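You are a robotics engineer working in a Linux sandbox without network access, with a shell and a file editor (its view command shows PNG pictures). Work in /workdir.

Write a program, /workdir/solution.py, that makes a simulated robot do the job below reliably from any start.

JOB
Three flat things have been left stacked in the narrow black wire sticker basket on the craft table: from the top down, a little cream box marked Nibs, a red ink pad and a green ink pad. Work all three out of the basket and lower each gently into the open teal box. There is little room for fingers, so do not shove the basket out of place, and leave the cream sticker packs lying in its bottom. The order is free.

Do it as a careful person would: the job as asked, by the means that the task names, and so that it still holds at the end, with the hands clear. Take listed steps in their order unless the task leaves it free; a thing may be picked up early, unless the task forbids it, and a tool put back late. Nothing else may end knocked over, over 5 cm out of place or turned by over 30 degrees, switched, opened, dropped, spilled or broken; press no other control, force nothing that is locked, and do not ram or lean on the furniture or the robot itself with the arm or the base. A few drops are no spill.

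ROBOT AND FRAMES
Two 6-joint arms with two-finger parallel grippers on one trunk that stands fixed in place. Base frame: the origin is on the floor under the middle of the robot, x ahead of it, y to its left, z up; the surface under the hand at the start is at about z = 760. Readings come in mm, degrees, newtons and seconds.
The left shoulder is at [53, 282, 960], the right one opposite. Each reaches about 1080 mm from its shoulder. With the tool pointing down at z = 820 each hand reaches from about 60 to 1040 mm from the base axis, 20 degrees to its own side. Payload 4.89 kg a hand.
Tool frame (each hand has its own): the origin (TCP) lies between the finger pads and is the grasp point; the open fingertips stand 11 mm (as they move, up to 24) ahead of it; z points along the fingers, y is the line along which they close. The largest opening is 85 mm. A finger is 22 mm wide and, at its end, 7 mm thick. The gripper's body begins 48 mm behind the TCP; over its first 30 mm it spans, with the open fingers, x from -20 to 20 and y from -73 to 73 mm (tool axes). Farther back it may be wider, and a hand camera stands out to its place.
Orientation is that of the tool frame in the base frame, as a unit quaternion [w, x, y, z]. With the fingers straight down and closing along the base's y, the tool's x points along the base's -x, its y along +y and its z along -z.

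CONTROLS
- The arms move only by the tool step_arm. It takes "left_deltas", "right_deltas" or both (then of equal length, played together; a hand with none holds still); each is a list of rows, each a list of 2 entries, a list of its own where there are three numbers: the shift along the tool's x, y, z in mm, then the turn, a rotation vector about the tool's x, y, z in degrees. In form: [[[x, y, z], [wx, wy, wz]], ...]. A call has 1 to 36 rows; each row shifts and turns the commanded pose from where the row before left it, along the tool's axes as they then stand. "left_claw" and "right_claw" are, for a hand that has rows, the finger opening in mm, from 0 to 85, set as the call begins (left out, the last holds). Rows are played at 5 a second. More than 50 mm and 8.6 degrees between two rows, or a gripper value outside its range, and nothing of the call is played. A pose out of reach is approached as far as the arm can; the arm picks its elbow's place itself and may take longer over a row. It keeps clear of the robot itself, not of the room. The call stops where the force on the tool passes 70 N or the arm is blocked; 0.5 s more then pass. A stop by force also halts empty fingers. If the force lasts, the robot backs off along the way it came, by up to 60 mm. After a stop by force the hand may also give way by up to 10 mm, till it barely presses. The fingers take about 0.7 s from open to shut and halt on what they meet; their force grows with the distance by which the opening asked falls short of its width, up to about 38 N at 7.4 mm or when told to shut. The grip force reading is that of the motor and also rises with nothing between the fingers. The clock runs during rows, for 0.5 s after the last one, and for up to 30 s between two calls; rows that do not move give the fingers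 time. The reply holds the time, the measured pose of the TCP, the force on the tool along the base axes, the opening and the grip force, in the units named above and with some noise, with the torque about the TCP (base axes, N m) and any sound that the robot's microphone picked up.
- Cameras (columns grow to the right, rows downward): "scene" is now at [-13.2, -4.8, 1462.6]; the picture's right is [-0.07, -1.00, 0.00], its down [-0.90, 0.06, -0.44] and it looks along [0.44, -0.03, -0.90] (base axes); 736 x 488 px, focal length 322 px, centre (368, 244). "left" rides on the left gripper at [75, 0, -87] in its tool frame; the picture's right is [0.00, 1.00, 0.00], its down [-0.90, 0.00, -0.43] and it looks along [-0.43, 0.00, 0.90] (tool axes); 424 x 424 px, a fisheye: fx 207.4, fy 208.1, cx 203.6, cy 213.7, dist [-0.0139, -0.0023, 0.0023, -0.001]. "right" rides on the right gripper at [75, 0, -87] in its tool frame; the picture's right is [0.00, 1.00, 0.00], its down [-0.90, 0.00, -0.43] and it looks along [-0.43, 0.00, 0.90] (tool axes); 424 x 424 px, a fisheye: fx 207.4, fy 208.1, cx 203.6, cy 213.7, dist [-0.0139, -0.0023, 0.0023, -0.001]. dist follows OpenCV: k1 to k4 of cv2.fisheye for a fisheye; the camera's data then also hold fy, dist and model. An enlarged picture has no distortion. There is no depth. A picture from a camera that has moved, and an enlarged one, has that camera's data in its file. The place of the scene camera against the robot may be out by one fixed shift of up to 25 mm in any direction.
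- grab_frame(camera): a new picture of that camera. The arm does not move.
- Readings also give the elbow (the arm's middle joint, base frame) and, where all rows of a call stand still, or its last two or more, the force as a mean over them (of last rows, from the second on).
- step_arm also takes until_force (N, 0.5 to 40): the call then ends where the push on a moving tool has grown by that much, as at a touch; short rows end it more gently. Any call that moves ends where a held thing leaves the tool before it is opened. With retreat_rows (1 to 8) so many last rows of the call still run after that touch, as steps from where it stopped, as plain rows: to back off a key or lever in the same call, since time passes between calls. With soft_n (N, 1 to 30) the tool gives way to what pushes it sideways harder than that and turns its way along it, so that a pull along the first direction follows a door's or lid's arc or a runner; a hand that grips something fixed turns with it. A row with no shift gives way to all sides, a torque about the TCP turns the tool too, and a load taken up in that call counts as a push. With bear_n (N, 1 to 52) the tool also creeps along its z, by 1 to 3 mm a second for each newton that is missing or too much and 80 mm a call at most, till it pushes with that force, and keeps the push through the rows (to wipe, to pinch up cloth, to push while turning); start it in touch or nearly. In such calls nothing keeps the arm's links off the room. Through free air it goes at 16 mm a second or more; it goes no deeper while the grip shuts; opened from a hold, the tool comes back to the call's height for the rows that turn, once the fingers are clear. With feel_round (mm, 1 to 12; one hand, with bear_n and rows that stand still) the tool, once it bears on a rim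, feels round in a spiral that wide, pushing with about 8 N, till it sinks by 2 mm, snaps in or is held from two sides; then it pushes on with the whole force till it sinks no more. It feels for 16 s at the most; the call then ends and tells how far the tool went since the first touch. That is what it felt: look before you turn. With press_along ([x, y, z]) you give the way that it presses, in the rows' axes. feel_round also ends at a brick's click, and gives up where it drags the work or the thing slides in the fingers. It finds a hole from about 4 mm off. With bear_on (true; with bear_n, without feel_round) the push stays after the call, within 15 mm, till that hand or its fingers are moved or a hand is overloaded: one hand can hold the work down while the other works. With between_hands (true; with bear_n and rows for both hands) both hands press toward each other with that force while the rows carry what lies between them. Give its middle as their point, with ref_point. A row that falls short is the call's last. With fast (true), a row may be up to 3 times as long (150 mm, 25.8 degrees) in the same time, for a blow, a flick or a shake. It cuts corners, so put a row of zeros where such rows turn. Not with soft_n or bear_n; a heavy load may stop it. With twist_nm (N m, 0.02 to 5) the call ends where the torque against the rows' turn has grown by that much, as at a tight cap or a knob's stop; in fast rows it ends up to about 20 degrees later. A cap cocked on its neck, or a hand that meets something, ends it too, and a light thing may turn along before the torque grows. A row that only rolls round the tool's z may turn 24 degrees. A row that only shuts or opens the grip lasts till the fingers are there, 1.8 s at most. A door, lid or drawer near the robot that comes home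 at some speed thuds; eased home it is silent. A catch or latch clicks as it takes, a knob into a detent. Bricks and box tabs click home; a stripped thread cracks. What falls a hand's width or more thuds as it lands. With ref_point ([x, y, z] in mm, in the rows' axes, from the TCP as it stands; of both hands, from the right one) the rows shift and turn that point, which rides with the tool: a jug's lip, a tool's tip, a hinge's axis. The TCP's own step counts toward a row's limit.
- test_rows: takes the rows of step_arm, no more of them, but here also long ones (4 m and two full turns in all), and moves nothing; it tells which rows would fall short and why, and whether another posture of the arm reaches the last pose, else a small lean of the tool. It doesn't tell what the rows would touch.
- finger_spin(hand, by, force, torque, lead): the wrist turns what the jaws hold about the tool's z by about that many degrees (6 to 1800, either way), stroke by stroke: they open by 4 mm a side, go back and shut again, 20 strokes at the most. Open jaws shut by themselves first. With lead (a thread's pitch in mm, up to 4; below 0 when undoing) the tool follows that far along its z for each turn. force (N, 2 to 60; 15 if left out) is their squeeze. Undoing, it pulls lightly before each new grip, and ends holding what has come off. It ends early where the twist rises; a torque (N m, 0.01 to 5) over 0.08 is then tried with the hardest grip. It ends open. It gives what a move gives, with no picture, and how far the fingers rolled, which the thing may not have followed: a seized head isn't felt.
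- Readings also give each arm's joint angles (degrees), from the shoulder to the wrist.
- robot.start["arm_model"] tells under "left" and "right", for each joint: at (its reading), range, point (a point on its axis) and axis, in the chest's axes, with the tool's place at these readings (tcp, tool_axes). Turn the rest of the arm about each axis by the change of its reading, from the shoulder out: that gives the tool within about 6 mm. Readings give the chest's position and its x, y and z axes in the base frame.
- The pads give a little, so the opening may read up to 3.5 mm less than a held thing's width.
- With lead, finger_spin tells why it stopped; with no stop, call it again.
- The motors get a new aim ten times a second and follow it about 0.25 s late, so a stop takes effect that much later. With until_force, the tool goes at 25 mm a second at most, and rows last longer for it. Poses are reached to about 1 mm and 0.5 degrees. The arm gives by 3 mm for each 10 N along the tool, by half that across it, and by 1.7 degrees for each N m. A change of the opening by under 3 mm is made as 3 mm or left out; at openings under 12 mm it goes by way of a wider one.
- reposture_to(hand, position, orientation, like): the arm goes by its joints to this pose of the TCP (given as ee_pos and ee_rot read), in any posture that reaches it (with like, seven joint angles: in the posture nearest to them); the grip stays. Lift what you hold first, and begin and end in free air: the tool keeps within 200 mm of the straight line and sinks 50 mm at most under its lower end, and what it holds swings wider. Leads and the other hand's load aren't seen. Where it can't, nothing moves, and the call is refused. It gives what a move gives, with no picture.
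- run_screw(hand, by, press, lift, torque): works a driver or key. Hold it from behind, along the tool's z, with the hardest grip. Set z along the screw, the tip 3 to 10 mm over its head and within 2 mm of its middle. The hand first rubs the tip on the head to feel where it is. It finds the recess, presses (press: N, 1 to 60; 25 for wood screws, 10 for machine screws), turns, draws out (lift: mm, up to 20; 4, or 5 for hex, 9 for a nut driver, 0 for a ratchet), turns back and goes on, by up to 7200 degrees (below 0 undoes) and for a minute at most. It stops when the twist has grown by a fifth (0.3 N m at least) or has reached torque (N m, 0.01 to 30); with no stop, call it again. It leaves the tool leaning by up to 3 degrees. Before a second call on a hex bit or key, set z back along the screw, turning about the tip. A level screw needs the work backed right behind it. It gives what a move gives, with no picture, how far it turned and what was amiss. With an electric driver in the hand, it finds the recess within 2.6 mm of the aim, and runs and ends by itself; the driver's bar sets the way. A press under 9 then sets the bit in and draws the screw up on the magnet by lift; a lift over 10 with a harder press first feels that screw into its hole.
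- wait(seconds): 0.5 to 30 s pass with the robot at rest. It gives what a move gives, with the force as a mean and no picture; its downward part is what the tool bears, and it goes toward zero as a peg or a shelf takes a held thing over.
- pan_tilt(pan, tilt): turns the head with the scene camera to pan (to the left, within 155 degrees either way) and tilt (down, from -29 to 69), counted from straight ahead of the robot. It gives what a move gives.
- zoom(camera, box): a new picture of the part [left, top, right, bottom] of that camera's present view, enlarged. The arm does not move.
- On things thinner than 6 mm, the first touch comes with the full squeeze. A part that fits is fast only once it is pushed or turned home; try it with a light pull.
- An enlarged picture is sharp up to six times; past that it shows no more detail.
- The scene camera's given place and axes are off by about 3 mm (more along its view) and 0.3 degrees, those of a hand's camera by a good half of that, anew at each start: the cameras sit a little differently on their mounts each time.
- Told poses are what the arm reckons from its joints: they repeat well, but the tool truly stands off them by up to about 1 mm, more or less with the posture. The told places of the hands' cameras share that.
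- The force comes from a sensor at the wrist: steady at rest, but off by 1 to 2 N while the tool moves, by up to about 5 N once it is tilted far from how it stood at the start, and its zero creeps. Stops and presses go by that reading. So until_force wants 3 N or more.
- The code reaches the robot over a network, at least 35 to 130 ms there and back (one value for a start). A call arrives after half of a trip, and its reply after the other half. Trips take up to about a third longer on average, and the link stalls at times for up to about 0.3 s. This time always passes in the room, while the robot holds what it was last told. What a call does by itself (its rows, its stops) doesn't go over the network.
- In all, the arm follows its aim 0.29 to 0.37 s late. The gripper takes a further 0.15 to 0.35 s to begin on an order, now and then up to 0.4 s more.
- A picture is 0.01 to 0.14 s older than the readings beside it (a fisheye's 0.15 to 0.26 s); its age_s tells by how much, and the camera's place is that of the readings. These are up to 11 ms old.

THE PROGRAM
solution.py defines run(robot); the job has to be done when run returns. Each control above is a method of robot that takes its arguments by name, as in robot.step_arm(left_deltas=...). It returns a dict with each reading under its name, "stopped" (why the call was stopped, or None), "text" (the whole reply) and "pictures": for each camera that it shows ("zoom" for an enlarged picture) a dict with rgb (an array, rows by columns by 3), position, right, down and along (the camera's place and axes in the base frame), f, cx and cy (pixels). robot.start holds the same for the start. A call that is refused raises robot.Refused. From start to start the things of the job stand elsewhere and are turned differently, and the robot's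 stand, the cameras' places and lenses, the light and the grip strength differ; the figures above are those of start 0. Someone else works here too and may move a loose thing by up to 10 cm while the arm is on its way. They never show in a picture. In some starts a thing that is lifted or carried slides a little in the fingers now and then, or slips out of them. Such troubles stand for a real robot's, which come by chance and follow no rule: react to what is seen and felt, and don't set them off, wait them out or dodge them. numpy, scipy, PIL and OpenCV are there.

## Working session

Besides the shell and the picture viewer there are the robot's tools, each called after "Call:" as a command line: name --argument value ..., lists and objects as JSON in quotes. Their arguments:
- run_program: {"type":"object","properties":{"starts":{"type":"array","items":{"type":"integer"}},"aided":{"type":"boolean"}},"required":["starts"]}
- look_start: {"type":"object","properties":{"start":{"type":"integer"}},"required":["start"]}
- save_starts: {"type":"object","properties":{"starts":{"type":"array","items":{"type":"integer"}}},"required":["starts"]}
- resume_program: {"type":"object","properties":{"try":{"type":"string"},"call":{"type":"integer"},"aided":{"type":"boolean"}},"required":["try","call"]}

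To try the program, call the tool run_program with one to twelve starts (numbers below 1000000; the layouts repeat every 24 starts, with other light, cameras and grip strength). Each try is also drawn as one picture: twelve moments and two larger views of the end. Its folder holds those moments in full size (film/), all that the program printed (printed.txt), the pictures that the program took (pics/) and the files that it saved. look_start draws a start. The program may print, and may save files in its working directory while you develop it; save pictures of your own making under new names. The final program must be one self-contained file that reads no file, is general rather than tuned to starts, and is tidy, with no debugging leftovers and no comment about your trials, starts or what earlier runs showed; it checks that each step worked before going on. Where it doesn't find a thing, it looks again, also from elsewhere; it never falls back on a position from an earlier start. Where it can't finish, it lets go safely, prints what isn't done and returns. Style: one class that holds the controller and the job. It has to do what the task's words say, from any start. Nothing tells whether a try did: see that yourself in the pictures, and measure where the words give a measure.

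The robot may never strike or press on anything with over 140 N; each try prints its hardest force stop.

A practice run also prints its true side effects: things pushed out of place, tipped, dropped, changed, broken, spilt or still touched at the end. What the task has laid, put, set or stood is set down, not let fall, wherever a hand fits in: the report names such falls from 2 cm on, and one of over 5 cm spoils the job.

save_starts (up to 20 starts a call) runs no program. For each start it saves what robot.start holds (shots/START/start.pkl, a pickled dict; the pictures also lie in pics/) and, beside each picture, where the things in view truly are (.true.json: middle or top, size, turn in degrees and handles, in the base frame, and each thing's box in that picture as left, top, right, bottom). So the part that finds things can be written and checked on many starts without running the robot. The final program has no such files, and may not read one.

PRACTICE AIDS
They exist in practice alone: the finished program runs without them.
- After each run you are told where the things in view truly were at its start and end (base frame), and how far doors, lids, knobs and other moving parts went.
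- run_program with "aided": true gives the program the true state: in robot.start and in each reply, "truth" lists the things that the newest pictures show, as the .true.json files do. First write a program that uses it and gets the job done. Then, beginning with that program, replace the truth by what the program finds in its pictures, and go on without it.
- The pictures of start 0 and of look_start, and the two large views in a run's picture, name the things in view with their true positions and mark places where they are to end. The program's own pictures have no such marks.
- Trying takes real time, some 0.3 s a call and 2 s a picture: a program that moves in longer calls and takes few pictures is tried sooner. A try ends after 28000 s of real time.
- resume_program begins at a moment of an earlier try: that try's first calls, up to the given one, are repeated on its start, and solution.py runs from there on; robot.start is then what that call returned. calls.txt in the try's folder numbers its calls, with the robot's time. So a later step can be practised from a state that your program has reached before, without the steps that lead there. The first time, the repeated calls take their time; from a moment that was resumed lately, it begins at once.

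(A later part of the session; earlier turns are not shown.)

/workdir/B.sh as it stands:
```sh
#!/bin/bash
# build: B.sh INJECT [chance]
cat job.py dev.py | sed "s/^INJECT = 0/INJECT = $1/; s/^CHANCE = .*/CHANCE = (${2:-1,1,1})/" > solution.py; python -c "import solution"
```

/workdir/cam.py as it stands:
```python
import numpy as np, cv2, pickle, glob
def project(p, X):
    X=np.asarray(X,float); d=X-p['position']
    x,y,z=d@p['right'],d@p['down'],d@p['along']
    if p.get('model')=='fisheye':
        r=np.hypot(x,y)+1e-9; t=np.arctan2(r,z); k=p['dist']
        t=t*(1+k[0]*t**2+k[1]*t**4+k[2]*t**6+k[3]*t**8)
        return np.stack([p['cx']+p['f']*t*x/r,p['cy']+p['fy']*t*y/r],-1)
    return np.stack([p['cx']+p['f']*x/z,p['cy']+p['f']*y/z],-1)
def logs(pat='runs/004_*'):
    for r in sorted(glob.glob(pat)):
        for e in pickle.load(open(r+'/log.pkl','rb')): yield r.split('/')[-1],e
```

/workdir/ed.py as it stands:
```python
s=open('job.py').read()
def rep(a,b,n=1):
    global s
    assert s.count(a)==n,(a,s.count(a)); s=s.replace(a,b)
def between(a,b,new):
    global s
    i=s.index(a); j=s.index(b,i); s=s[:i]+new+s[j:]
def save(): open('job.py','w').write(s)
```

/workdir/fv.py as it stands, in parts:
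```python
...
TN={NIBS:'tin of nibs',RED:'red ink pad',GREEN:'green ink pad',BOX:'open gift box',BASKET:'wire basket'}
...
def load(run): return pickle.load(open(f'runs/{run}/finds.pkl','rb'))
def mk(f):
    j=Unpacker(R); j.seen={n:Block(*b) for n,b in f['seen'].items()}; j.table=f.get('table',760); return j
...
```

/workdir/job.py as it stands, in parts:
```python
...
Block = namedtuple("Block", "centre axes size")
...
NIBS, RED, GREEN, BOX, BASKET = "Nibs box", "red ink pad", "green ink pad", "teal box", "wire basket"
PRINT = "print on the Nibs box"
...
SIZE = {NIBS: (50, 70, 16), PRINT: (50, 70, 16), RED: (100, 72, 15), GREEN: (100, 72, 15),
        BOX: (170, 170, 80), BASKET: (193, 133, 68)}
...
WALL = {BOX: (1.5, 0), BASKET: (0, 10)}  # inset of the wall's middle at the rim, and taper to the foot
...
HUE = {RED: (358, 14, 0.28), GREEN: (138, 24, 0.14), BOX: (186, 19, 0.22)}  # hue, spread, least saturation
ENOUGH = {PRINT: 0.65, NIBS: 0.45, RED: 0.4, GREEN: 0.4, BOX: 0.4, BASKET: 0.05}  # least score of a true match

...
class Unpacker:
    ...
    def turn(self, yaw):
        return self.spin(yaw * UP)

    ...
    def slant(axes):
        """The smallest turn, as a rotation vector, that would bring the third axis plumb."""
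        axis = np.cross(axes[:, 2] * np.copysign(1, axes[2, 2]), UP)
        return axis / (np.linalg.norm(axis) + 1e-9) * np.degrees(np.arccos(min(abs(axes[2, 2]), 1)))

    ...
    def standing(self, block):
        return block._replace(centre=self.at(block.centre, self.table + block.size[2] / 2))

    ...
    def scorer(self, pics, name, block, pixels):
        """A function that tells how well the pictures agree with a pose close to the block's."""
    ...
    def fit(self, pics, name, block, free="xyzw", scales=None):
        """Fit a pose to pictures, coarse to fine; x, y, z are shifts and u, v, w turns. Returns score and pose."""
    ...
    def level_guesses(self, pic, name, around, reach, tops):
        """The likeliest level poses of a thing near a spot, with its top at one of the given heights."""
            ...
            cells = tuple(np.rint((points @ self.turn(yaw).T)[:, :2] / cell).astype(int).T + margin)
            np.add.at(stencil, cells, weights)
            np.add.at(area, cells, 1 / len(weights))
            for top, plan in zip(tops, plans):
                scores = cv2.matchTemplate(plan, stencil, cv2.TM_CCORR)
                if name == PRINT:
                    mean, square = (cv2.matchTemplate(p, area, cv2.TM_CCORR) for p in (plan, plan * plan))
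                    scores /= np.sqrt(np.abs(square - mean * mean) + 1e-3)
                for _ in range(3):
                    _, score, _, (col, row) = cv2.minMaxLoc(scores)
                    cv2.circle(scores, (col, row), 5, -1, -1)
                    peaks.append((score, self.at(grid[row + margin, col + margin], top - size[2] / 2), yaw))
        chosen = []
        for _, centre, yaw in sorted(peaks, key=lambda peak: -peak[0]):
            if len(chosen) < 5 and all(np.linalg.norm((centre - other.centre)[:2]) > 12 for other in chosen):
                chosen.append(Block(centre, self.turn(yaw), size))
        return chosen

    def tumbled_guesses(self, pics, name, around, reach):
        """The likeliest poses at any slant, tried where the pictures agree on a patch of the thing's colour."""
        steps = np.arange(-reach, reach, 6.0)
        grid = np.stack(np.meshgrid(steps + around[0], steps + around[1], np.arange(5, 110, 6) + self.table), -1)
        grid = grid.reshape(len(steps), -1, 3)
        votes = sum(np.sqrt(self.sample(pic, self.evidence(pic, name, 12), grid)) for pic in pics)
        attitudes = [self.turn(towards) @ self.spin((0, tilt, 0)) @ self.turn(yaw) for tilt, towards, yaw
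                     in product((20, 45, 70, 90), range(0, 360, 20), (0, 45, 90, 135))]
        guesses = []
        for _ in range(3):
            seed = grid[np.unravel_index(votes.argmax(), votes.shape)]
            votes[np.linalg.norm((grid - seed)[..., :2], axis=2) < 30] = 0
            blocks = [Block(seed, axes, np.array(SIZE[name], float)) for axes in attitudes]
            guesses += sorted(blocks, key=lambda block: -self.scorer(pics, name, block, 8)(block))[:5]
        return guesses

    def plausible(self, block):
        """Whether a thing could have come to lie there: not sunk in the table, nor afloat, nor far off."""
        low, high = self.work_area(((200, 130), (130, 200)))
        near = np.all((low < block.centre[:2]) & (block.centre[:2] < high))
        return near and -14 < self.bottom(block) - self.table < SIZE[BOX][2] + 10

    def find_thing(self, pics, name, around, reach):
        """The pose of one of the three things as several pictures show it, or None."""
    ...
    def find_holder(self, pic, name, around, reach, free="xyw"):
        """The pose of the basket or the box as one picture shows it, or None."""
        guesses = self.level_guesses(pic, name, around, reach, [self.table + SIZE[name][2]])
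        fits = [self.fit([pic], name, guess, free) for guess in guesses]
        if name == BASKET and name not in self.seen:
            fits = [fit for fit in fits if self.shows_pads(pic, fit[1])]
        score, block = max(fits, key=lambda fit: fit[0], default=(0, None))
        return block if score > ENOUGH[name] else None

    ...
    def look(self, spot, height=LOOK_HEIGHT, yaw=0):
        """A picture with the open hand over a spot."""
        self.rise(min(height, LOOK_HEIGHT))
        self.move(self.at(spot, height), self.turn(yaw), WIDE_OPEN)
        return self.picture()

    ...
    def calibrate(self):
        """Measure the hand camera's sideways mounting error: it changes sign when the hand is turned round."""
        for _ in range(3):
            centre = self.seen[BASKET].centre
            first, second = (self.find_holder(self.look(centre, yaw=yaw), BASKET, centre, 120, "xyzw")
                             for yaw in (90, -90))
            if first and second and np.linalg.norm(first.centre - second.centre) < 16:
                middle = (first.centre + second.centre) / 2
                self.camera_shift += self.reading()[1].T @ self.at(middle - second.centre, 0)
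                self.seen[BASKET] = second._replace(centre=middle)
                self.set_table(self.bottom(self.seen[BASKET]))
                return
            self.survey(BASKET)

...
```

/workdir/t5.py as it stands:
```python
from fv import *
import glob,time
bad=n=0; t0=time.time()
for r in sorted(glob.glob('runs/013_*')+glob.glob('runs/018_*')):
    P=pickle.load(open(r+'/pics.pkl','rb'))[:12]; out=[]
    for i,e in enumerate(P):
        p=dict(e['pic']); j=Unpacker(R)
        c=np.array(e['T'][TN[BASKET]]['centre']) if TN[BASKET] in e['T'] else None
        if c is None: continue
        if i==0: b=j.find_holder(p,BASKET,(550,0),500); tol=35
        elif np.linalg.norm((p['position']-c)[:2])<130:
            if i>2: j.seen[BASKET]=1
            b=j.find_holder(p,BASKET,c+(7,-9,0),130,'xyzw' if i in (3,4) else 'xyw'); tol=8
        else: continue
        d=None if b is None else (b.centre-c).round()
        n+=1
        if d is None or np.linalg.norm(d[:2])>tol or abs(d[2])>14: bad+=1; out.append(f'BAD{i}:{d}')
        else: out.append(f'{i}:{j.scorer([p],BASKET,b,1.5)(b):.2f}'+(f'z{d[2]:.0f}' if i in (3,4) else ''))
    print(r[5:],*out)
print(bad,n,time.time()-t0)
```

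```bash
cd /workdir && python - <<'EOF'
exec(open('ed.py').read())
rep("                for _ in range(3):\n                    _, score","                for _ in range(8 if name == BASKET else 3):\n                    _, score")
between("            if len(chosen) < 5 and all(","    def tumbled_guesses",'''            if len(chosen) < 30 and all(np.linalg.norm((centre - other.centre)[:2]) > 10 for other in chosen):
                chosen.append(Block(centre, self.turn(yaw), size))
        return self.shortlist([pic], name, chosen, 2 * blur)

    def shortlist(self, pics, name, blocks, pixels):
        return sorted(blocks, key=lambda block: -self.scorer(pics, name, block, pixels)(block))[:5]

''')
rep("""            guesses += sorted(blocks, key=lambda block: -self.scorer(pics, name, block, 8)(block))[:5]
""","""            guesses += self.shortlist(pics, name, blocks, 8)
""")
rep("return self.shortlist([pic], name, chosen, 2 * blur)","return self.shortlist([pic], name, chosen, 2.5 if name in (PRINT, BASKET) else 5)")
rep("""            first, second = (self.find_holder(self.look(centre, yaw=yaw), BASKET, centre, 120, "xyzw")
                             for yaw in (90, -90))
""","""            pics = [self.look(centre + (0, 40 * side, 0), yaw=90 * side) for side in (1, -1)]
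            first, second = (self.find_holder(pic, BASKET, centre, 120, "xyzw") for pic in pics)
""")
save()
EOF
python t5.py | grep "BAD\|^[0-9]* [0-9]"; cat > t7.py <<'EOF'
from fv import *
import glob,time
pat=sys.argv[1]; only=sys.argv[2:] 
for r in sorted(glob.glob('runs/'+pat)):
    for i,f in enumerate(load(r[5:])):
        name=f['args'][0]; t=f['T'].get(TN[name])
        if only and name[0] not in only: continue
        if TN[name] not in f['now'] or (t['tilt']==0 and abs(t['centre'][2]-794)>-1 and name!=NIBS and 0): continue
        j=mk(f)
        if r[5:8]=='018':
            for n in WALL: j.seen[n]=j.standing(j.seen[n]._replace(size=np.array(SIZE[n],float)))
        t0=time.time(); b,cue=j.find_thing(f['pics'],*f['args']); far=np.linalg.norm((np.array(t['centre'])-f['args'][1])[:2])
        if b is None: print(r[9:],i,name[:3],'None',t['centre'],t['tilt'],'far',int(far),f['args'][2]); continue
        d=b.centre-t['centre']; tilt=np.linalg.norm(j.slant(b.axes)); dt=tilt-min(t['tilt'],180-t['tilt'])
        bad=np.linalg.norm(d[:2])>4 or abs(d[2])>8 or abs(dt)>6
        if bad or t['tilt'] not in(0,) or cue==NIBS: print(r[9:],i,cue[:3],'BAD' if bad else '',d.round(),t['centre'],'t',t['tilt'],f'{dt:.0f} s{j.scorer(f["pics"],cue,b,1.5)(b):.2f} far{far:.0f} {time.time()-t0:.1f}s')
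EOF
python t7.py '018_*' N
```

```text
013_start7 0:0.18 2:0.12 BAD3:[-25.  32.   5.] 4:0.21z-6 6:0.11 BAD7:[-26.  32.  -1.] 8:0.13 10:0.12 11:0.16
013_start8 0:0.19 2:0.12 3:0.22z-5 4:0.21z-5 6:0.12 BAD7:[22.  1. -1.] 8:0.18 10:0.12 11:0.21
018_start7 0:0.18 2:0.11 BAD3:[-24.  33.   4.] 4:0.21z-6 6:0.11 7:0.13 8:0.14 10:0.11 BAD11:[22.  2. -1.]
5 146 21.744463205337524
start2 1 Nib  [-1.  1. -1.] [422.0, 48.0, 768.0] t 180 0 s0.73 far57 1.0s
start2 2 Nib  [-1.  1.  2.] [422.0, 48.0, 768.0] t 180 0 s0.70 far1 0.8s
start2 3 Nib  [-1.  1.  1.] [423.0, 48.0, 768.0] t 180 0 s0.72 far1 1.0s
start4 1 Nib  [ 0. -0.  1.] [368.0, -129.0, 789.0] t 90 -0 s0.72 far21 2.1s
start4 2 Nib None [368.0, -129.0, 789.0] 90 far 209 60
start4 3 Nib None [368.0, -129.0, 789.0] 90 far 238 136.0
start4 4 Nib None [368.0, -129.0, 789.0] 90 far 317 60
start4 5 Nib None [368.0, -129.0, 789.0] 90 far 292 136.0
start4 6 Nib None [368.0, -129.0, 789.0] 90 far 245 60
start4 7 Nib None [368.0, -129.0, 789.0] 90 far 341 136.0
start4 8 Nib BAD [ 2. -5. -1.] [368.0, -129.0, 789.0] t 90 -12 s0.61 far81 2.3s
start4 9 Nib  [ 2. -2.  1.] [368.0, -129.0, 789.0] t 90 -6 s0.63 far6 2.0s
start7 0 pri BAD [ 3. -1. -8.] [320.0, 130.0, 830.0] t 0 0 s0.95 far7 0.5s
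start7 1 Nib BAD [ 1. -0.  2.] [356.0, 12.0, 768.0] t 180 7 s0.76 far29 1.0s
start7 2 Nib  [ 3. -1.  2.] [421.0, -175.0, 772.0] t 180 0 s0.82 far2 0.9s
start7 3 Nib BAD [ 3. -3. -0.] [421.0, -175.0, 772.0] t 180 0 s0.81 far173 1.0s
start7 4 Nib None [421.0, -175.0, 772.0] 180 far 351 168.0
start7 5 Nib None [421.0, -175.0, 772.0] 180 far 349 60
start7 6 Nib  [ 2. -2.  2.] [421.0, -175.0, 772.0] t 180 0 s0.81 far5 1.1s
start7 7 Nib  [ 1. -2.  2.] [421.0, -175.0, 772.0] t 180 0 s0.83 far173 1.6s
start7 16 Nib None [423.0, -177.0, 772.0] 180 far 338 136.0
start7 17 Nib None [423.0, -177.0, 772.0] 180 far 308 60
start7 18 Nib None [423.0, -177.0, 772.0] 180 far 317 136.0
start7 19 Nib None [423.0, -177.0, 772.0] 180 far 311 60
start7 20 Nib None [423.0, -177.0, 772.0] 180 far 338 136.0
start7 21 Nib None [423.0, -177.0, 772.0] 180 far 298 60
start7 22 Nib None [423.0, -177.0, 772.0] 180 far 320 136.0
start7 23 Nib None [423.0, -177.0, 772.0] 180 far 315 136.0
start7 24 Nib None [423.0, -177.0, 772.0] 180 far 290 136.0
start7 25 Nib None [423.0, -177.0, 772.0] 180 far 320 60
start7 28 Nib None [423.0, -179.0, 772.0] 180 far 317 136.0
start7 29 Nib None [423.0, -179.0, 772.0] 180 far 326 136.0
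start7 30 Nib None [423.0, -179.0, 772.0] 180 far 309 136.0
start7 31 Nib None [423.0, -179.0, 772.0] 180 far 297 136.0
start7 32 Nib None [423.0, -179.0, 772.0] 180 far 314 136.0
start7 33 Nib None [423.0, -179.0, 772.0] 180 far 330 136.0
start7 34 Nib None [423.0, -179.0, 772.0] 180 far 157 168.0
start7 35 Nib None [423.0, -179.0, 772.0] 180 far 308 60
start7 36 Nib None [423.0, -179.0, 772.0] 180 far 320 168.0
start7 37 Nib None [423.0, -179.0, 772.0] 180 far 318 60
start7 38 Nib None [423.0, -179.0, 772.0] 180 far 7 168.0
start7 39 Nib None [423.0, -179.0, 772.0] 180 far 124 60
start7 40 Nib None [423.0, -179.0, 772.0] 180 far 171 136.0
start7 41 Nib None [423.0, -179.0, 772.0] 180 far 158 136.0
start7 42 Nib None [423.0, -179.0, 772.0] 180 far 158 168.0
start7 43 Nib None [423.0, -179.0, 772.0] 180 far 308 60
start7 44 Nib None [423.0, -179.0, 772.0] 180 far 332 136.0
start7 45 Nib None [423.0, -179.0, 772.0] 180 far 321 60
start7 46 Nib None [423.0, -179.0, 772.0] 180 far 159 168.0
start7 47 Nib None [423.0, -179.0, 772.0] 180 far 291 60
start7 48 Nib None [423.0, -179.0, 772.0] 180 far 320 168.0
start7 49 Nib None [423.0, -179.0, 772.0] 180 far 2 168.0
start7 50 Nib None [423.0, -179.0, 772.0] 180 far 124 60
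start7 51 pri BAD [-270.  -55.    9.] [423.0, -179.0, 772.0] t 180 30 s0.68 far159 1.1s
```

```bash
cd /workdir && python - <<'EOF'
exec(open('ed.py').read())
rep("""        guesses = self.level_guesses(pic, name, around, reach, [self.table + SIZE[name][2]])
        fits = [self.fit([pic], name, guess, free) for guess in guesses]
""","""        tops = self.table + SIZE[name][2] + np.array((-6, 0, 6) if "z" in free else (0,))
        fits = [self.fit([pic], name, guess, free) for guess in self.level_guesses(pic, name, around, reach, tops)]
""")
rep("PRINT: 0.65","PRINT: 0.73")
rep("((200, 130), (130, 200))","((130, 130), (130, 130))")
save()
EOF
python t5.py | grep "BAD\|^[0-9]* [0-9]"; ./B.sh 2 3,0,0
```

```text
013_start7 0:0.18 2:0.12 3:0.20z-6 4:0.21z-6 6:0.11 BAD7:[-26.  32.  -1.] 8:0.13 10:0.12 11:0.16
013_start8 0:0.19 2:0.12 3:0.22z-5 4:0.21z-5 6:0.12 BAD7:[22.  1. -1.] 8:0.18 10:0.12 11:0.21
018_start7 0:0.18 2:0.11 3:0.20z-7 4:0.21z-6 6:0.11 7:0.13 8:0.14 10:0.11 BAD11:[22.  2. -1.]
3 146 24.76735496520996
```

Call:
run_program --starts '[5,7,8,9,10]' --aided true

```text
start 5: the program ran to its end; ended at 433 s after 324 calls; force stops 0; side effects: tin of nibs was dropped, not set down; tin of nibs was let fall 11 cm into its place; picture: runs/019_start5/film.png
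truly, at the start (base frame, mm): tin of nibs middle [320.0, 130.0, 830.0], turned 90.0 degrees; open gift box middle [350.0, -90.0, 800.0], turned 30.0 degrees; red ink pad middle [320.0, 130.0, 814.0], turned -180.0 degrees; green ink pad middle [320.0, 130.0, 799.0], turned -180.0 degrees; thick notebook middle [605.0, -35.0, 877.0], turned 100.0 degrees; corner rounder lever middle [354.0, -404.0, 1082.0], turned to -0.0 degrees (shut 0.0, open 82.0); sage notebook middle [570.0, 129.0, 864.0], turned 128.0 degrees; sage notebook middle [560.0, 121.0, 864.0], turned 128.0 degrees; corner rounder ram middle [372.0, -450.0, 987.0], slid to -0.0 (shut 0.0, open 70.0); sage notebook middle [550.0, 114.0, 864.0], turned 128.0 degrees; corner rounder die middle [372.0, -450.0, 872.0], slid to -0.0 (shut 0.0, open 34.0); box of push pins middle [460.0, 160.0, 787.0], turned 95.0 degrees; wire easel middle [561.0, 122.0, 825.0], turned 128.0 degrees; memo pad middle [700.0, -390.0, 764.0], turned 86.0 degrees; corner rounder middle [369.0, -450.0, 869.0], turned 90.0 degrees
truly, at the end (base frame, mm): tin of nibs middle [374.0, -108.0, 778.0], turned -91.0 degrees; open gift box middle [320.0, -94.0, 800.0], turned 29.0 degrees; red ink pad middle [317.0, -98.0, 771.0], turned 89.0 degrees; green ink pad middle [312.0, -92.0, 786.0], turned -91.0 degrees; thick notebook middle [605.0, -35.0, 877.0], turned 100.0 degrees; sage notebook middle [550.0, 114.0, 864.0], turned 128.0 degrees; wire basket middle [325.0, 128.0, 795.0], turned 91.0 degrees; sticker pack middle [325.0, 128.0, 785.0], turned 91.0 degrees; sage notebook middle [560.0, 121.0, 864.0], turned 128.0 degrees; sticker pack middle [325.0, 128.0, 771.0], turned 88.0 degrees; sage notebook middle [570.0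, 129.0, 864.0], turned 128.0 degrees; box of push pins middle [460.0, 160.0, 787.0], turned 95.0 degrees; wire easel middle [561.0, 122.0, 825.0], turned 128.0 degrees; corner rounder lever middle [354.0, -404.0, 1082.0], turned to -0.0 degrees (shut 0.0, open 82.0); corner rounder ram middle [372.0, -450.0, 987.0], slid to -0.0 (shut 0.0, open 70.0); eyelet setter lever middle [344.0, -634.0, 1068.0], turned to -0.0 degrees (shut 0.0, open 82.0)
truly, parts that move: corner rounder lever turns from 0 (shut) to 82 (open) degrees: -0 at the start, -0 to -0 on the way, -0 at the end; corner rounder ram slides from 0 (shut) to 70 (open) mm: -0 at the start, -0 to -0 on the way, -0 at the end; corner rounder die slides from 0 (shut) to 34 (open) mm: -0 at the start, -0 to -0 on the way, -0 at the end; eyelet setter lever turns from 0 (shut) to 82 (open) degrees: -0 at the start, -0 to -0 on the way, -0 at the end
Nibs box: it slipped from the fingers; looking again
Nibs box: a finger met something on the way down; looking again
Nibs box: a finger met something on the way down; looking again
Nibs box: a finger met something on the way down; looking again
Nibs box: a finger met something on the way down; looking again
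Nibs box: it slipped from the fingers; looking again
Nibs box: it slipped from the fingers; looking again
All three things lie in the teal box.
t 433.4 | t INJ@[334.   5.] | r | g | t INJ@[327. -13.] | t INJ@[377. -92.]

start 7: the program ran to its end; ended at 253 s after 172 calls; force stops 0; side effects: none; picture: runs/019_start7/film.png
truly, at the start (base frame, mm): tin of nibs middle [320.0, 130.0, 830.0], turned 90.0 degrees; open gift box middle [422.0, -175.0, 800.0], turned -145.0 degrees; red ink pad middle [320.0, 130.0, 814.0], turned -180.0 degrees; green ink pad middle [320.0, 130.0, 799.0], turned -180.0 degrees; corner rounder lever middle [354.0, -404.0, 1082.0], turned to -0.0 degrees (shut 0.0, open 82.0); sage notebook middle [570.0, 129.0, 864.0], turned 128.0 degrees; sage notebook middle [560.0, 121.0, 864.0], turned 128.0 degrees; sage notebook middle [550.0, 114.0, 864.0], turned 128.0 degrees; corner rounder ram middle [372.0, -450.0, 987.0], slid to -0.0 (shut 0.0, open 70.0); box of push pins middle [460.0, 160.0, 787.0], turned 95.0 degrees; wire easel middle [561.0, 122.0, 825.0], turned 128.0 degrees; thick notebook middle [605.0, -35.0, 877.0], turned 100.0 degrees; wire basket middle [325.0, 125.0, 795.0], turned 90.0 degrees; sticker pack middle [325.0, 125.0, 785.0], turned 90.0 degrees; corner rounder die middle [372.0, -450.0, 872.0], slid to -0.0 (shut 0.0, open 34.0); sticker pack middle [325.0, 125.0, 771.0], turned 88.0 degrees
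truly, at the end (base frame, mm): tin of nibs middle [423.0, -176.0, 772.0], turned 15.0 degrees; open gift box middle [422.0, -175.0, 800.0], turned -145.0 degrees; red ink pad middle [423.0, -177.0, 787.0], turned 105.0 degrees; green ink pad middle [422.0, -175.0, 802.0], turned 105.0 degrees; thick notebook middle [605.0, -35.0, 877.0], turned 100.0 degrees; sage notebook middle [550.0, 114.0, 864.0], turned 128.0 degrees; sage notebook middle [560.0, 121.0, 864.0], turned 128.0 degrees; corner rounder lever middle [354.0, -404.0, 1082.0], turned to -0.0 degrees (shut 0.0, open 82.0); sage notebook middle [570.0, 129.0, 864.0], turned 128.0 degrees; wire basket middle [325.0, 125.0, 795.0], turned 90.0 degrees; sticker pack middle [326.0, 126.0, 785.0], turned 90.0 degrees; corner rounder ram middle [372.0, -450.0, 987.0], slid to -0.0 (shut 0.0, open 70.0); sticker pack middle [325.0, 126.0, 771.0], turned 87.0 degrees; box of push pins middle [460.0, 160.0, 787.0], turned 95.0 degrees; wire easel middle [561.0, 122.0, 825.0], turned 128.0 degrees; corner rounder die middle [372.0, -450.0, 872.0], slid to -0.0 (shut 0.0, open 34.0)
truly, parts that move: corner rounder lever turns from 0 (shut) to 82 (open) degrees: -0 at the start, -0 to -0 on the way, -0 at the end; corner rounder ram slides from 0 (shut) to 70 (open) mm: -0 at the start, -0 to -0 on the way, -0 at the end; corner rounder die slides from 0 (shut) to 34 (open) mm: -0 at the start, -0 to -0 on the way, -0 at the end; eyelet setter lever turns from 0 (shut) to 82 (open) degrees: -0 at the start, -0 to -0 on the way, -0 at the end
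Nibs box: it slipped from the fingers; looking again
Nibs box: the fingers did not close on it; looking again
Nibs box: it slipped from the fingers; looking again
Nibs box: it slipped from the fingers; looking again
All three things lie in the teal box.
t 253.1 | t INJ@[388. -74.] | t INJ@[356.   1.] | t INJ@[352.  10.] | t | r | g

start 8: the program ran to its end; ended at 228 s after 156 calls; force stops 0; side effects: gift box open was pushed out of place; tin of nibs was dropped, not set down; tin of nibs was let fall 9 cm into its place; picture: runs/019_start8/film.png
truly, at the start (base frame, mm): tin of nibs middle [320.0, 130.0, 830.0], turned 90.0 degrees; open gift box middle [437.0, -229.0, 800.0], turned -119.0 degrees; red ink pad middle [320.0, 130.0, 814.0], turned -180.0 degrees; green ink pad middle [320.0, 130.0, 799.0], turned -180.0 degrees; sage notebook middle [570.0, 129.0, 864.0], turned 128.0 degrees; sage notebook middle [560.0, 121.0, 864.0], turned 128.0 degrees; sage notebook middle [550.0, 114.0, 864.0], turned 128.0 degrees; corner rounder lever middle [354.0, -404.0, 1082.0], turned to -0.0 degrees (shut 0.0, open 82.0); corner rounder ram middle [372.0, -450.0, 987.0], slid to -0.0 (shut 0.0, open 70.0); wire easel middle [560.0, 122.0, 825.0], turned 128.0 degrees; box of push pins middle [460.0, 160.0, 787.0], turned 95.0 degrees; thick notebook middle [605.0, -35.0, 877.0], turned 100.0 degrees; corner rounder die middle [373.0, -450.0, 872.0], slid to -0.0 (shut 0.0, open 34.0); memo pad middle [700.0, -390.0, 764.0], turned 86.0 degrees; corner rounder middle [369.0, -450.0, 869.0], turned 90.0 degrees; memo pad middle [710.0, -500.0, 764.0], turned 89.0 degrees
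truly, at the end (base frame, mm): open gift box middle [374.0, -191.0, 800.0], turned -119.0 degrees; red ink pad middle [374.0, -194.0, 787.0], turned 105.0 degrees; green ink pad middle [371.0, -195.0, 802.0], turned 105.0 degrees; corner rounder lever middle [354.0, -404.0, 1082.0], turned to -0.0 degrees (shut 0.0, open 82.0); thick notebook middle [605.0, -35.0, 877.0], turned 100.0 degrees; corner rounder ram middle [372.0, -450.0, 987.0], slid to -0.0 (shut 0.0, open 70.0); sage notebook middle [550.0, 114.0, 864.0], turned 128.0 degrees; wire basket middle [325.0, 126.0, 795.0], turned 90.0 degrees; sticker pack middle [325.0, 126.0, 785.0], turned 90.0 degrees; sage notebook middle [560.0, 121.0, 864.0], turned 128.0 degrees; corner rounder die middle [373.0, -450.0, 872.0], slid to -0.0 (shut 0.0, open 34.0); sticker pack middle [325.0, 127.0, 771.0], turned 88.0 degrees; sage notebook middle [570.0, 129.0, 864.0], turned 128.0 degrees; corner rounder middle [369.0, -450.0, 869.0], turned 90.0 degrees; box of push pins middle [460.0, 160.0, 787.0], turned 95.0 degrees; wire easel middle [560.0, 122.0, 825.0], turned 128.0 degrees
truly, parts that move: corner rounder lever turns from 0 (shut) to 82 (open) degrees: -0 at the start, -0 to -0 on the way, -0 at the end; corner rounder ram slides from 0 (shut) to 70 (open) mm: -0 at the start, -0 to -0 on the way, -0 at the end; corner rounder die slides from 0 (shut) to 34 (open) mm: -0 at the start, -0 to -0 on the way, -0 at the end; eyelet setter lever turns from 0 (shut) to 82 (open) degrees: -0 at the start, -0 to -0 on the way, -0 at the end
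Nibs box: it slipped from the fingers; looking again
Nibs box: it slipped from the fingers; looking again
Nibs box: it slipped from the fingers; looking again
All three things lie in the teal box.
t 227.9 | t INJ@[386. -85.] | t INJ@[ 406. -149.] | t INJ@[ 390. -178.] | t | r | g

start 9: the program ran to its end; ended at 327 s after 217 calls; force stops 0; side effects: tin of nibs was dropped, not set down; tin of nibs was let fall 9 cm into its place; picture: runs/019_start9/film.png
truly, at the start (base frame, mm): tin of nibs middle [320.0, 130.0, 830.0], turned 90.0 degrees; open gift box middle [403.0, -189.0, 800.0], turned -138.0 degrees; red ink pad middle [320.0, 130.0, 814.0], turned -180.0 degrees; green ink pad middle [320.0, 130.0, 799.0], turned -180.0 degrees; thick notebook middle [605.0, -35.0, 877.0], turned 100.0 degrees; corner rounder lever middle [354.0, -404.0, 1082.0], turned to -0.0 degrees (shut 0.0, open 82.0); sage notebook middle [570.0, 129.0, 864.0], turned 128.0 degrees; sage notebook middle [560.0, 121.0, 864.0], turned 128.0 degrees; sage notebook middle [550.0, 114.0, 864.0], turned 128.0 degrees; corner rounder ram middle [372.0, -450.0, 987.0], slid to -0.0 (shut 0.0, open 70.0); box of push pins middle [460.0, 160.0, 787.0], turned 95.0 degrees; wire easel middle [561.0, 122.0, 825.0], turned 128.0 degrees; corner rounder die middle [372.0, -450.0, 872.0], slid to -0.0 (shut 0.0, open 34.0); wire basket middle [325.0, 125.0, 795.0], turned 90.0 degrees; sticker pack middle [325.0, 125.0, 785.0], turned 90.0 degrees; sticker pack middle [325.0, 125.0, 771.0], turned 88.0 degrees
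truly, at the end (base frame, mm): tin of nibs middle [385.0, -191.0, 772.0], turned 32.0 degrees; open gift box middle [429.0, -217.0, 800.0], turned -138.0 degrees; red ink pad middle [433.0, -220.0, 782.0], turned 122.0 degrees; green ink pad middle [431.0, -220.0, 798.0], turned 106.0 degrees; thick notebook middle [605.0, -35.0, 877.0], turned 100.0 degrees; corner rounder lever middle [354.0, -404.0, 1082.0], turned to -0.0 degrees (shut 0.0, open 82.0); corner rounder ram middle [372.0, -450.0, 987.0], slid to -0.0 (shut 0.0, open 70.0); sage notebook middle [550.0, 114.0, 864.0], turned 128.0 degrees; corner rounder die middle [372.0, -450.0, 872.0], slid to -0.0 (shut 0.0, open 34.0); sage notebook middle [560.0, 121.0, 864.0], turned 128.0 degrees; sage notebook middle [570.0, 129.0, 864.0], turned 128.0 degrees; corner rounder middle [369.0, -450.0, 869.0], turned 90.0 degrees; wire basket middle [325.0, 125.0, 795.0], turned 90.0 degrees; sticker pack middle [325.0, 126.0, 785.0], turned 90.0 degrees; wire easel middle [561.0, 122.0, 825.0], turned 128.0 degrees; sticker pack middle [325.0, 127.0, 771.0], turned 88.0 degrees
truly, parts that move: corner rounder lever turns from 0 (shut) to 82 (open) degrees: -0 at the start, -0 to -0 on the way, -0 at the end; corner rounder ram slides from 0 (shut) to 70 (open) mm: -0 at the start, -0 to -0 on the way, -0 at the end; corner rounder die slides from 0 (shut) to 34 (open) mm: -0 at the start, -0 to -0 on the way, -0 at the end; eyelet setter lever turns from 0 (shut) to 82 (open) degrees: -0 at the start, -0 to -0 on the way, -0 at the end; eyelet setter ram slides from 0 (shut) to 70 (open) mm: -0 at the start, -0 to -0 on the way, -0 at the end; eyelet setter die slides from 0 (shut) to 34 (open) mm: -0 at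 the start, -0 to -0 on the way, -0 at the end
Nibs box: it slipped from the fingers; looking again
Nibs box: it slipped from the fingers; looking again
red ink pad: the box is not where it was; looking again
All three things lie in the teal box.
t 327.3 | t INJ@[ 387. -135.] | t INJ@[ 376. -153.] | r | r | g

start 10: the program ran to its end; ended at 315 s after 271 calls; force stops 0; side effects: tin of nibs was dropped, not set down; tin of nibs was let fall 9 cm into its place; picture: runs/019_start10/film.png
truly, at the start (base frame, mm): tin of nibs middle [320.0, 130.0, 830.0], turned 90.0 degrees; open gift box middle [402.0, -86.0, 800.0], turned 21.0 degrees; red ink pad middle [320.0, 130.0, 814.0], turned -180.0 degrees; green ink pad middle [320.0, 130.0, 799.0], turned -180.0 degrees; thick notebook middle [605.0, -35.0, 877.0], turned 100.0 degrees; corner rounder lever middle [354.0, -404.0, 1082.0], turned to -0.0 degrees (shut 0.0, open 82.0); sage notebook middle [550.0, 114.0, 864.0], turned 128.0 degrees; sage notebook middle [560.0, 121.0, 864.0], turned 128.0 degrees; sage notebook middle [570.0, 129.0, 864.0], turned 128.0 degrees; corner rounder ram middle [372.0, -450.0, 987.0], slid to -0.0 (shut 0.0, open 70.0); box of push pins middle [460.0, 160.0, 787.0], turned 95.0 degrees; wire easel middle [561.0, 122.0, 825.0], turned 128.0 degrees; corner rounder die middle [372.0, -450.0, 872.0], slid to -0.0 (shut 0.0, open 34.0); memo pad middle [700.0, -390.0, 764.0], turned 86.0 degrees; corner rounder middle [369.0, -450.0, 869.0], turned 90.0 degrees; wire basket middle [325.0, 125.0, 795.0], turned 90.0 degrees
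truly, at the end (base frame, mm): tin of nibs middle [413.0, -79.0, 772.0], turned -128.0 degrees; open gift box middle [403.0, -86.0, 800.0], turned 21.0 degrees; red ink pad middle [320.0, 130.0, 814.0], turned -180.0 degrees; green ink pad middle [320.0, 130.0, 799.0], turned -180.0 degrees; corner rounder lever middle [354.0, -404.0, 1082.0], turned to -0.0 degrees (shut 0.0, open 82.0); corner rounder ram middle [372.0, -450.0, 987.0], slid to -0.0 (shut 0.0, open 70.0); corner rounder die middle [372.0, -450.0, 872.0], slid to -0.0 (shut 0.0, open 34.0); corner rounder middle [369.0, -450.0, 869.0], turned 90.0 degrees; wire basket middle [325.0, 125.0, 795.0], turned 90.0 degrees; sticker pack middle [325.0, 125.0, 785.0], turned 90.0 degrees; thick notebook middle [605.0, -35.0, 877.0], turned 100.0 degrees; sticker pack middle [325.0, 125.0, 771.0], turned 88.0 degrees; eyelet setter lever middle [344.0, -634.0, 1068.0], turned to -0.0 degrees (shut 0.0, open 82.0); sage notebook middle [550.0, 114.0, 864.0], turned 128.0 degrees; sage notebook middle [560.0, 121.0, 864.0], turned 128.0 degrees; box of push pins middle [460.0, 160.0, 787.0], turned 95.0 degrees
truly, parts that move: corner rounder lever turns from 0 (shut) to 82 (open) degrees: -0 at the start, -0 to -0 on the way, -0 at the end; corner rounder ram slides from 0 (shut) to 70 (open) mm: -0 at the start, -0 to -0 on the way, -0 at the end; corner rounder die slides from 0 (shut) to 34 (open) mm: -0 at the start, -0 to -0 on the way, -0 at the end; eyelet setter lever turns from 0 (shut) to 82 (open) degrees: -0 at the start, -0 to -0 on the way, -0 at the end
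he hand does not get to where it should go; looking again
green ink pad: the hand does not get to where it should go; looking again
green ink pad: the hand does not get to where it should go; looking again
green ink pad: the hand does not get to where it should go; looking again
green ink pad: the hand does not get to where it should go; looking again
green ink pad: the hand does not get to where it should go; looking again
green ink pad: the hand does not get to where it should go; looking again
green ink pad: the hand does not get to where it should go; looking again
green ink pad: the hand does not get to where it should go; looking again
Nibs box: the hand does not get to where it should go; looking again
Nibs box: the hand does not get to where it should go; looking again
Nibs box: the hand does not get to where it should go; looking again
Nibs box: the hand does not get to where it should go; looking again
Nibs box: the hand does not get to where it should go; looking again
Nibs box: the hand does not get to where it should go; looking again
Nibs box: the hand does not get to where it should go; looking again
Nibs box: the hand does not get to where it should go; looking again
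red ink pad: the hand does not get to where it should go; looking again
red ink pad: the hand does not get to where it should go; looking again
red ink pad: the hand does not get to where it should go; looking again
red ink pad: the hand does not get to where it should go; looking again
red ink pad: the hand does not get to where it should go; looking again
red ink pad: the hand does not get to where it should go; looking again
red ink pad: the hand does not get to where it should go; looking again
red ink pad: the hand does not get to where it should go; looking again
green ink pad: the hand does not get to where it should go; looking again
green ink pad: the hand does not get to where it should go; looking again
green ink pad: the hand does not get to where it should go; looking again
green ink pad: the hand does not get to where it should go; looking again
green ink pad: the hand does not get to where it should go; looking again
green ink pad: the hand does not get to where it should go; looking again
green ink pad: the hand does not get to where it should go; looking again
green ink pad: the hand does not get to where it should go; looking again
Not in the teal box: Nibs box, red ink pad, green ink pad
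t 315.0 | t INJ@[376. -18.] | t INJ@[373. -60.] | t INJ@[372. -62.] | t
```

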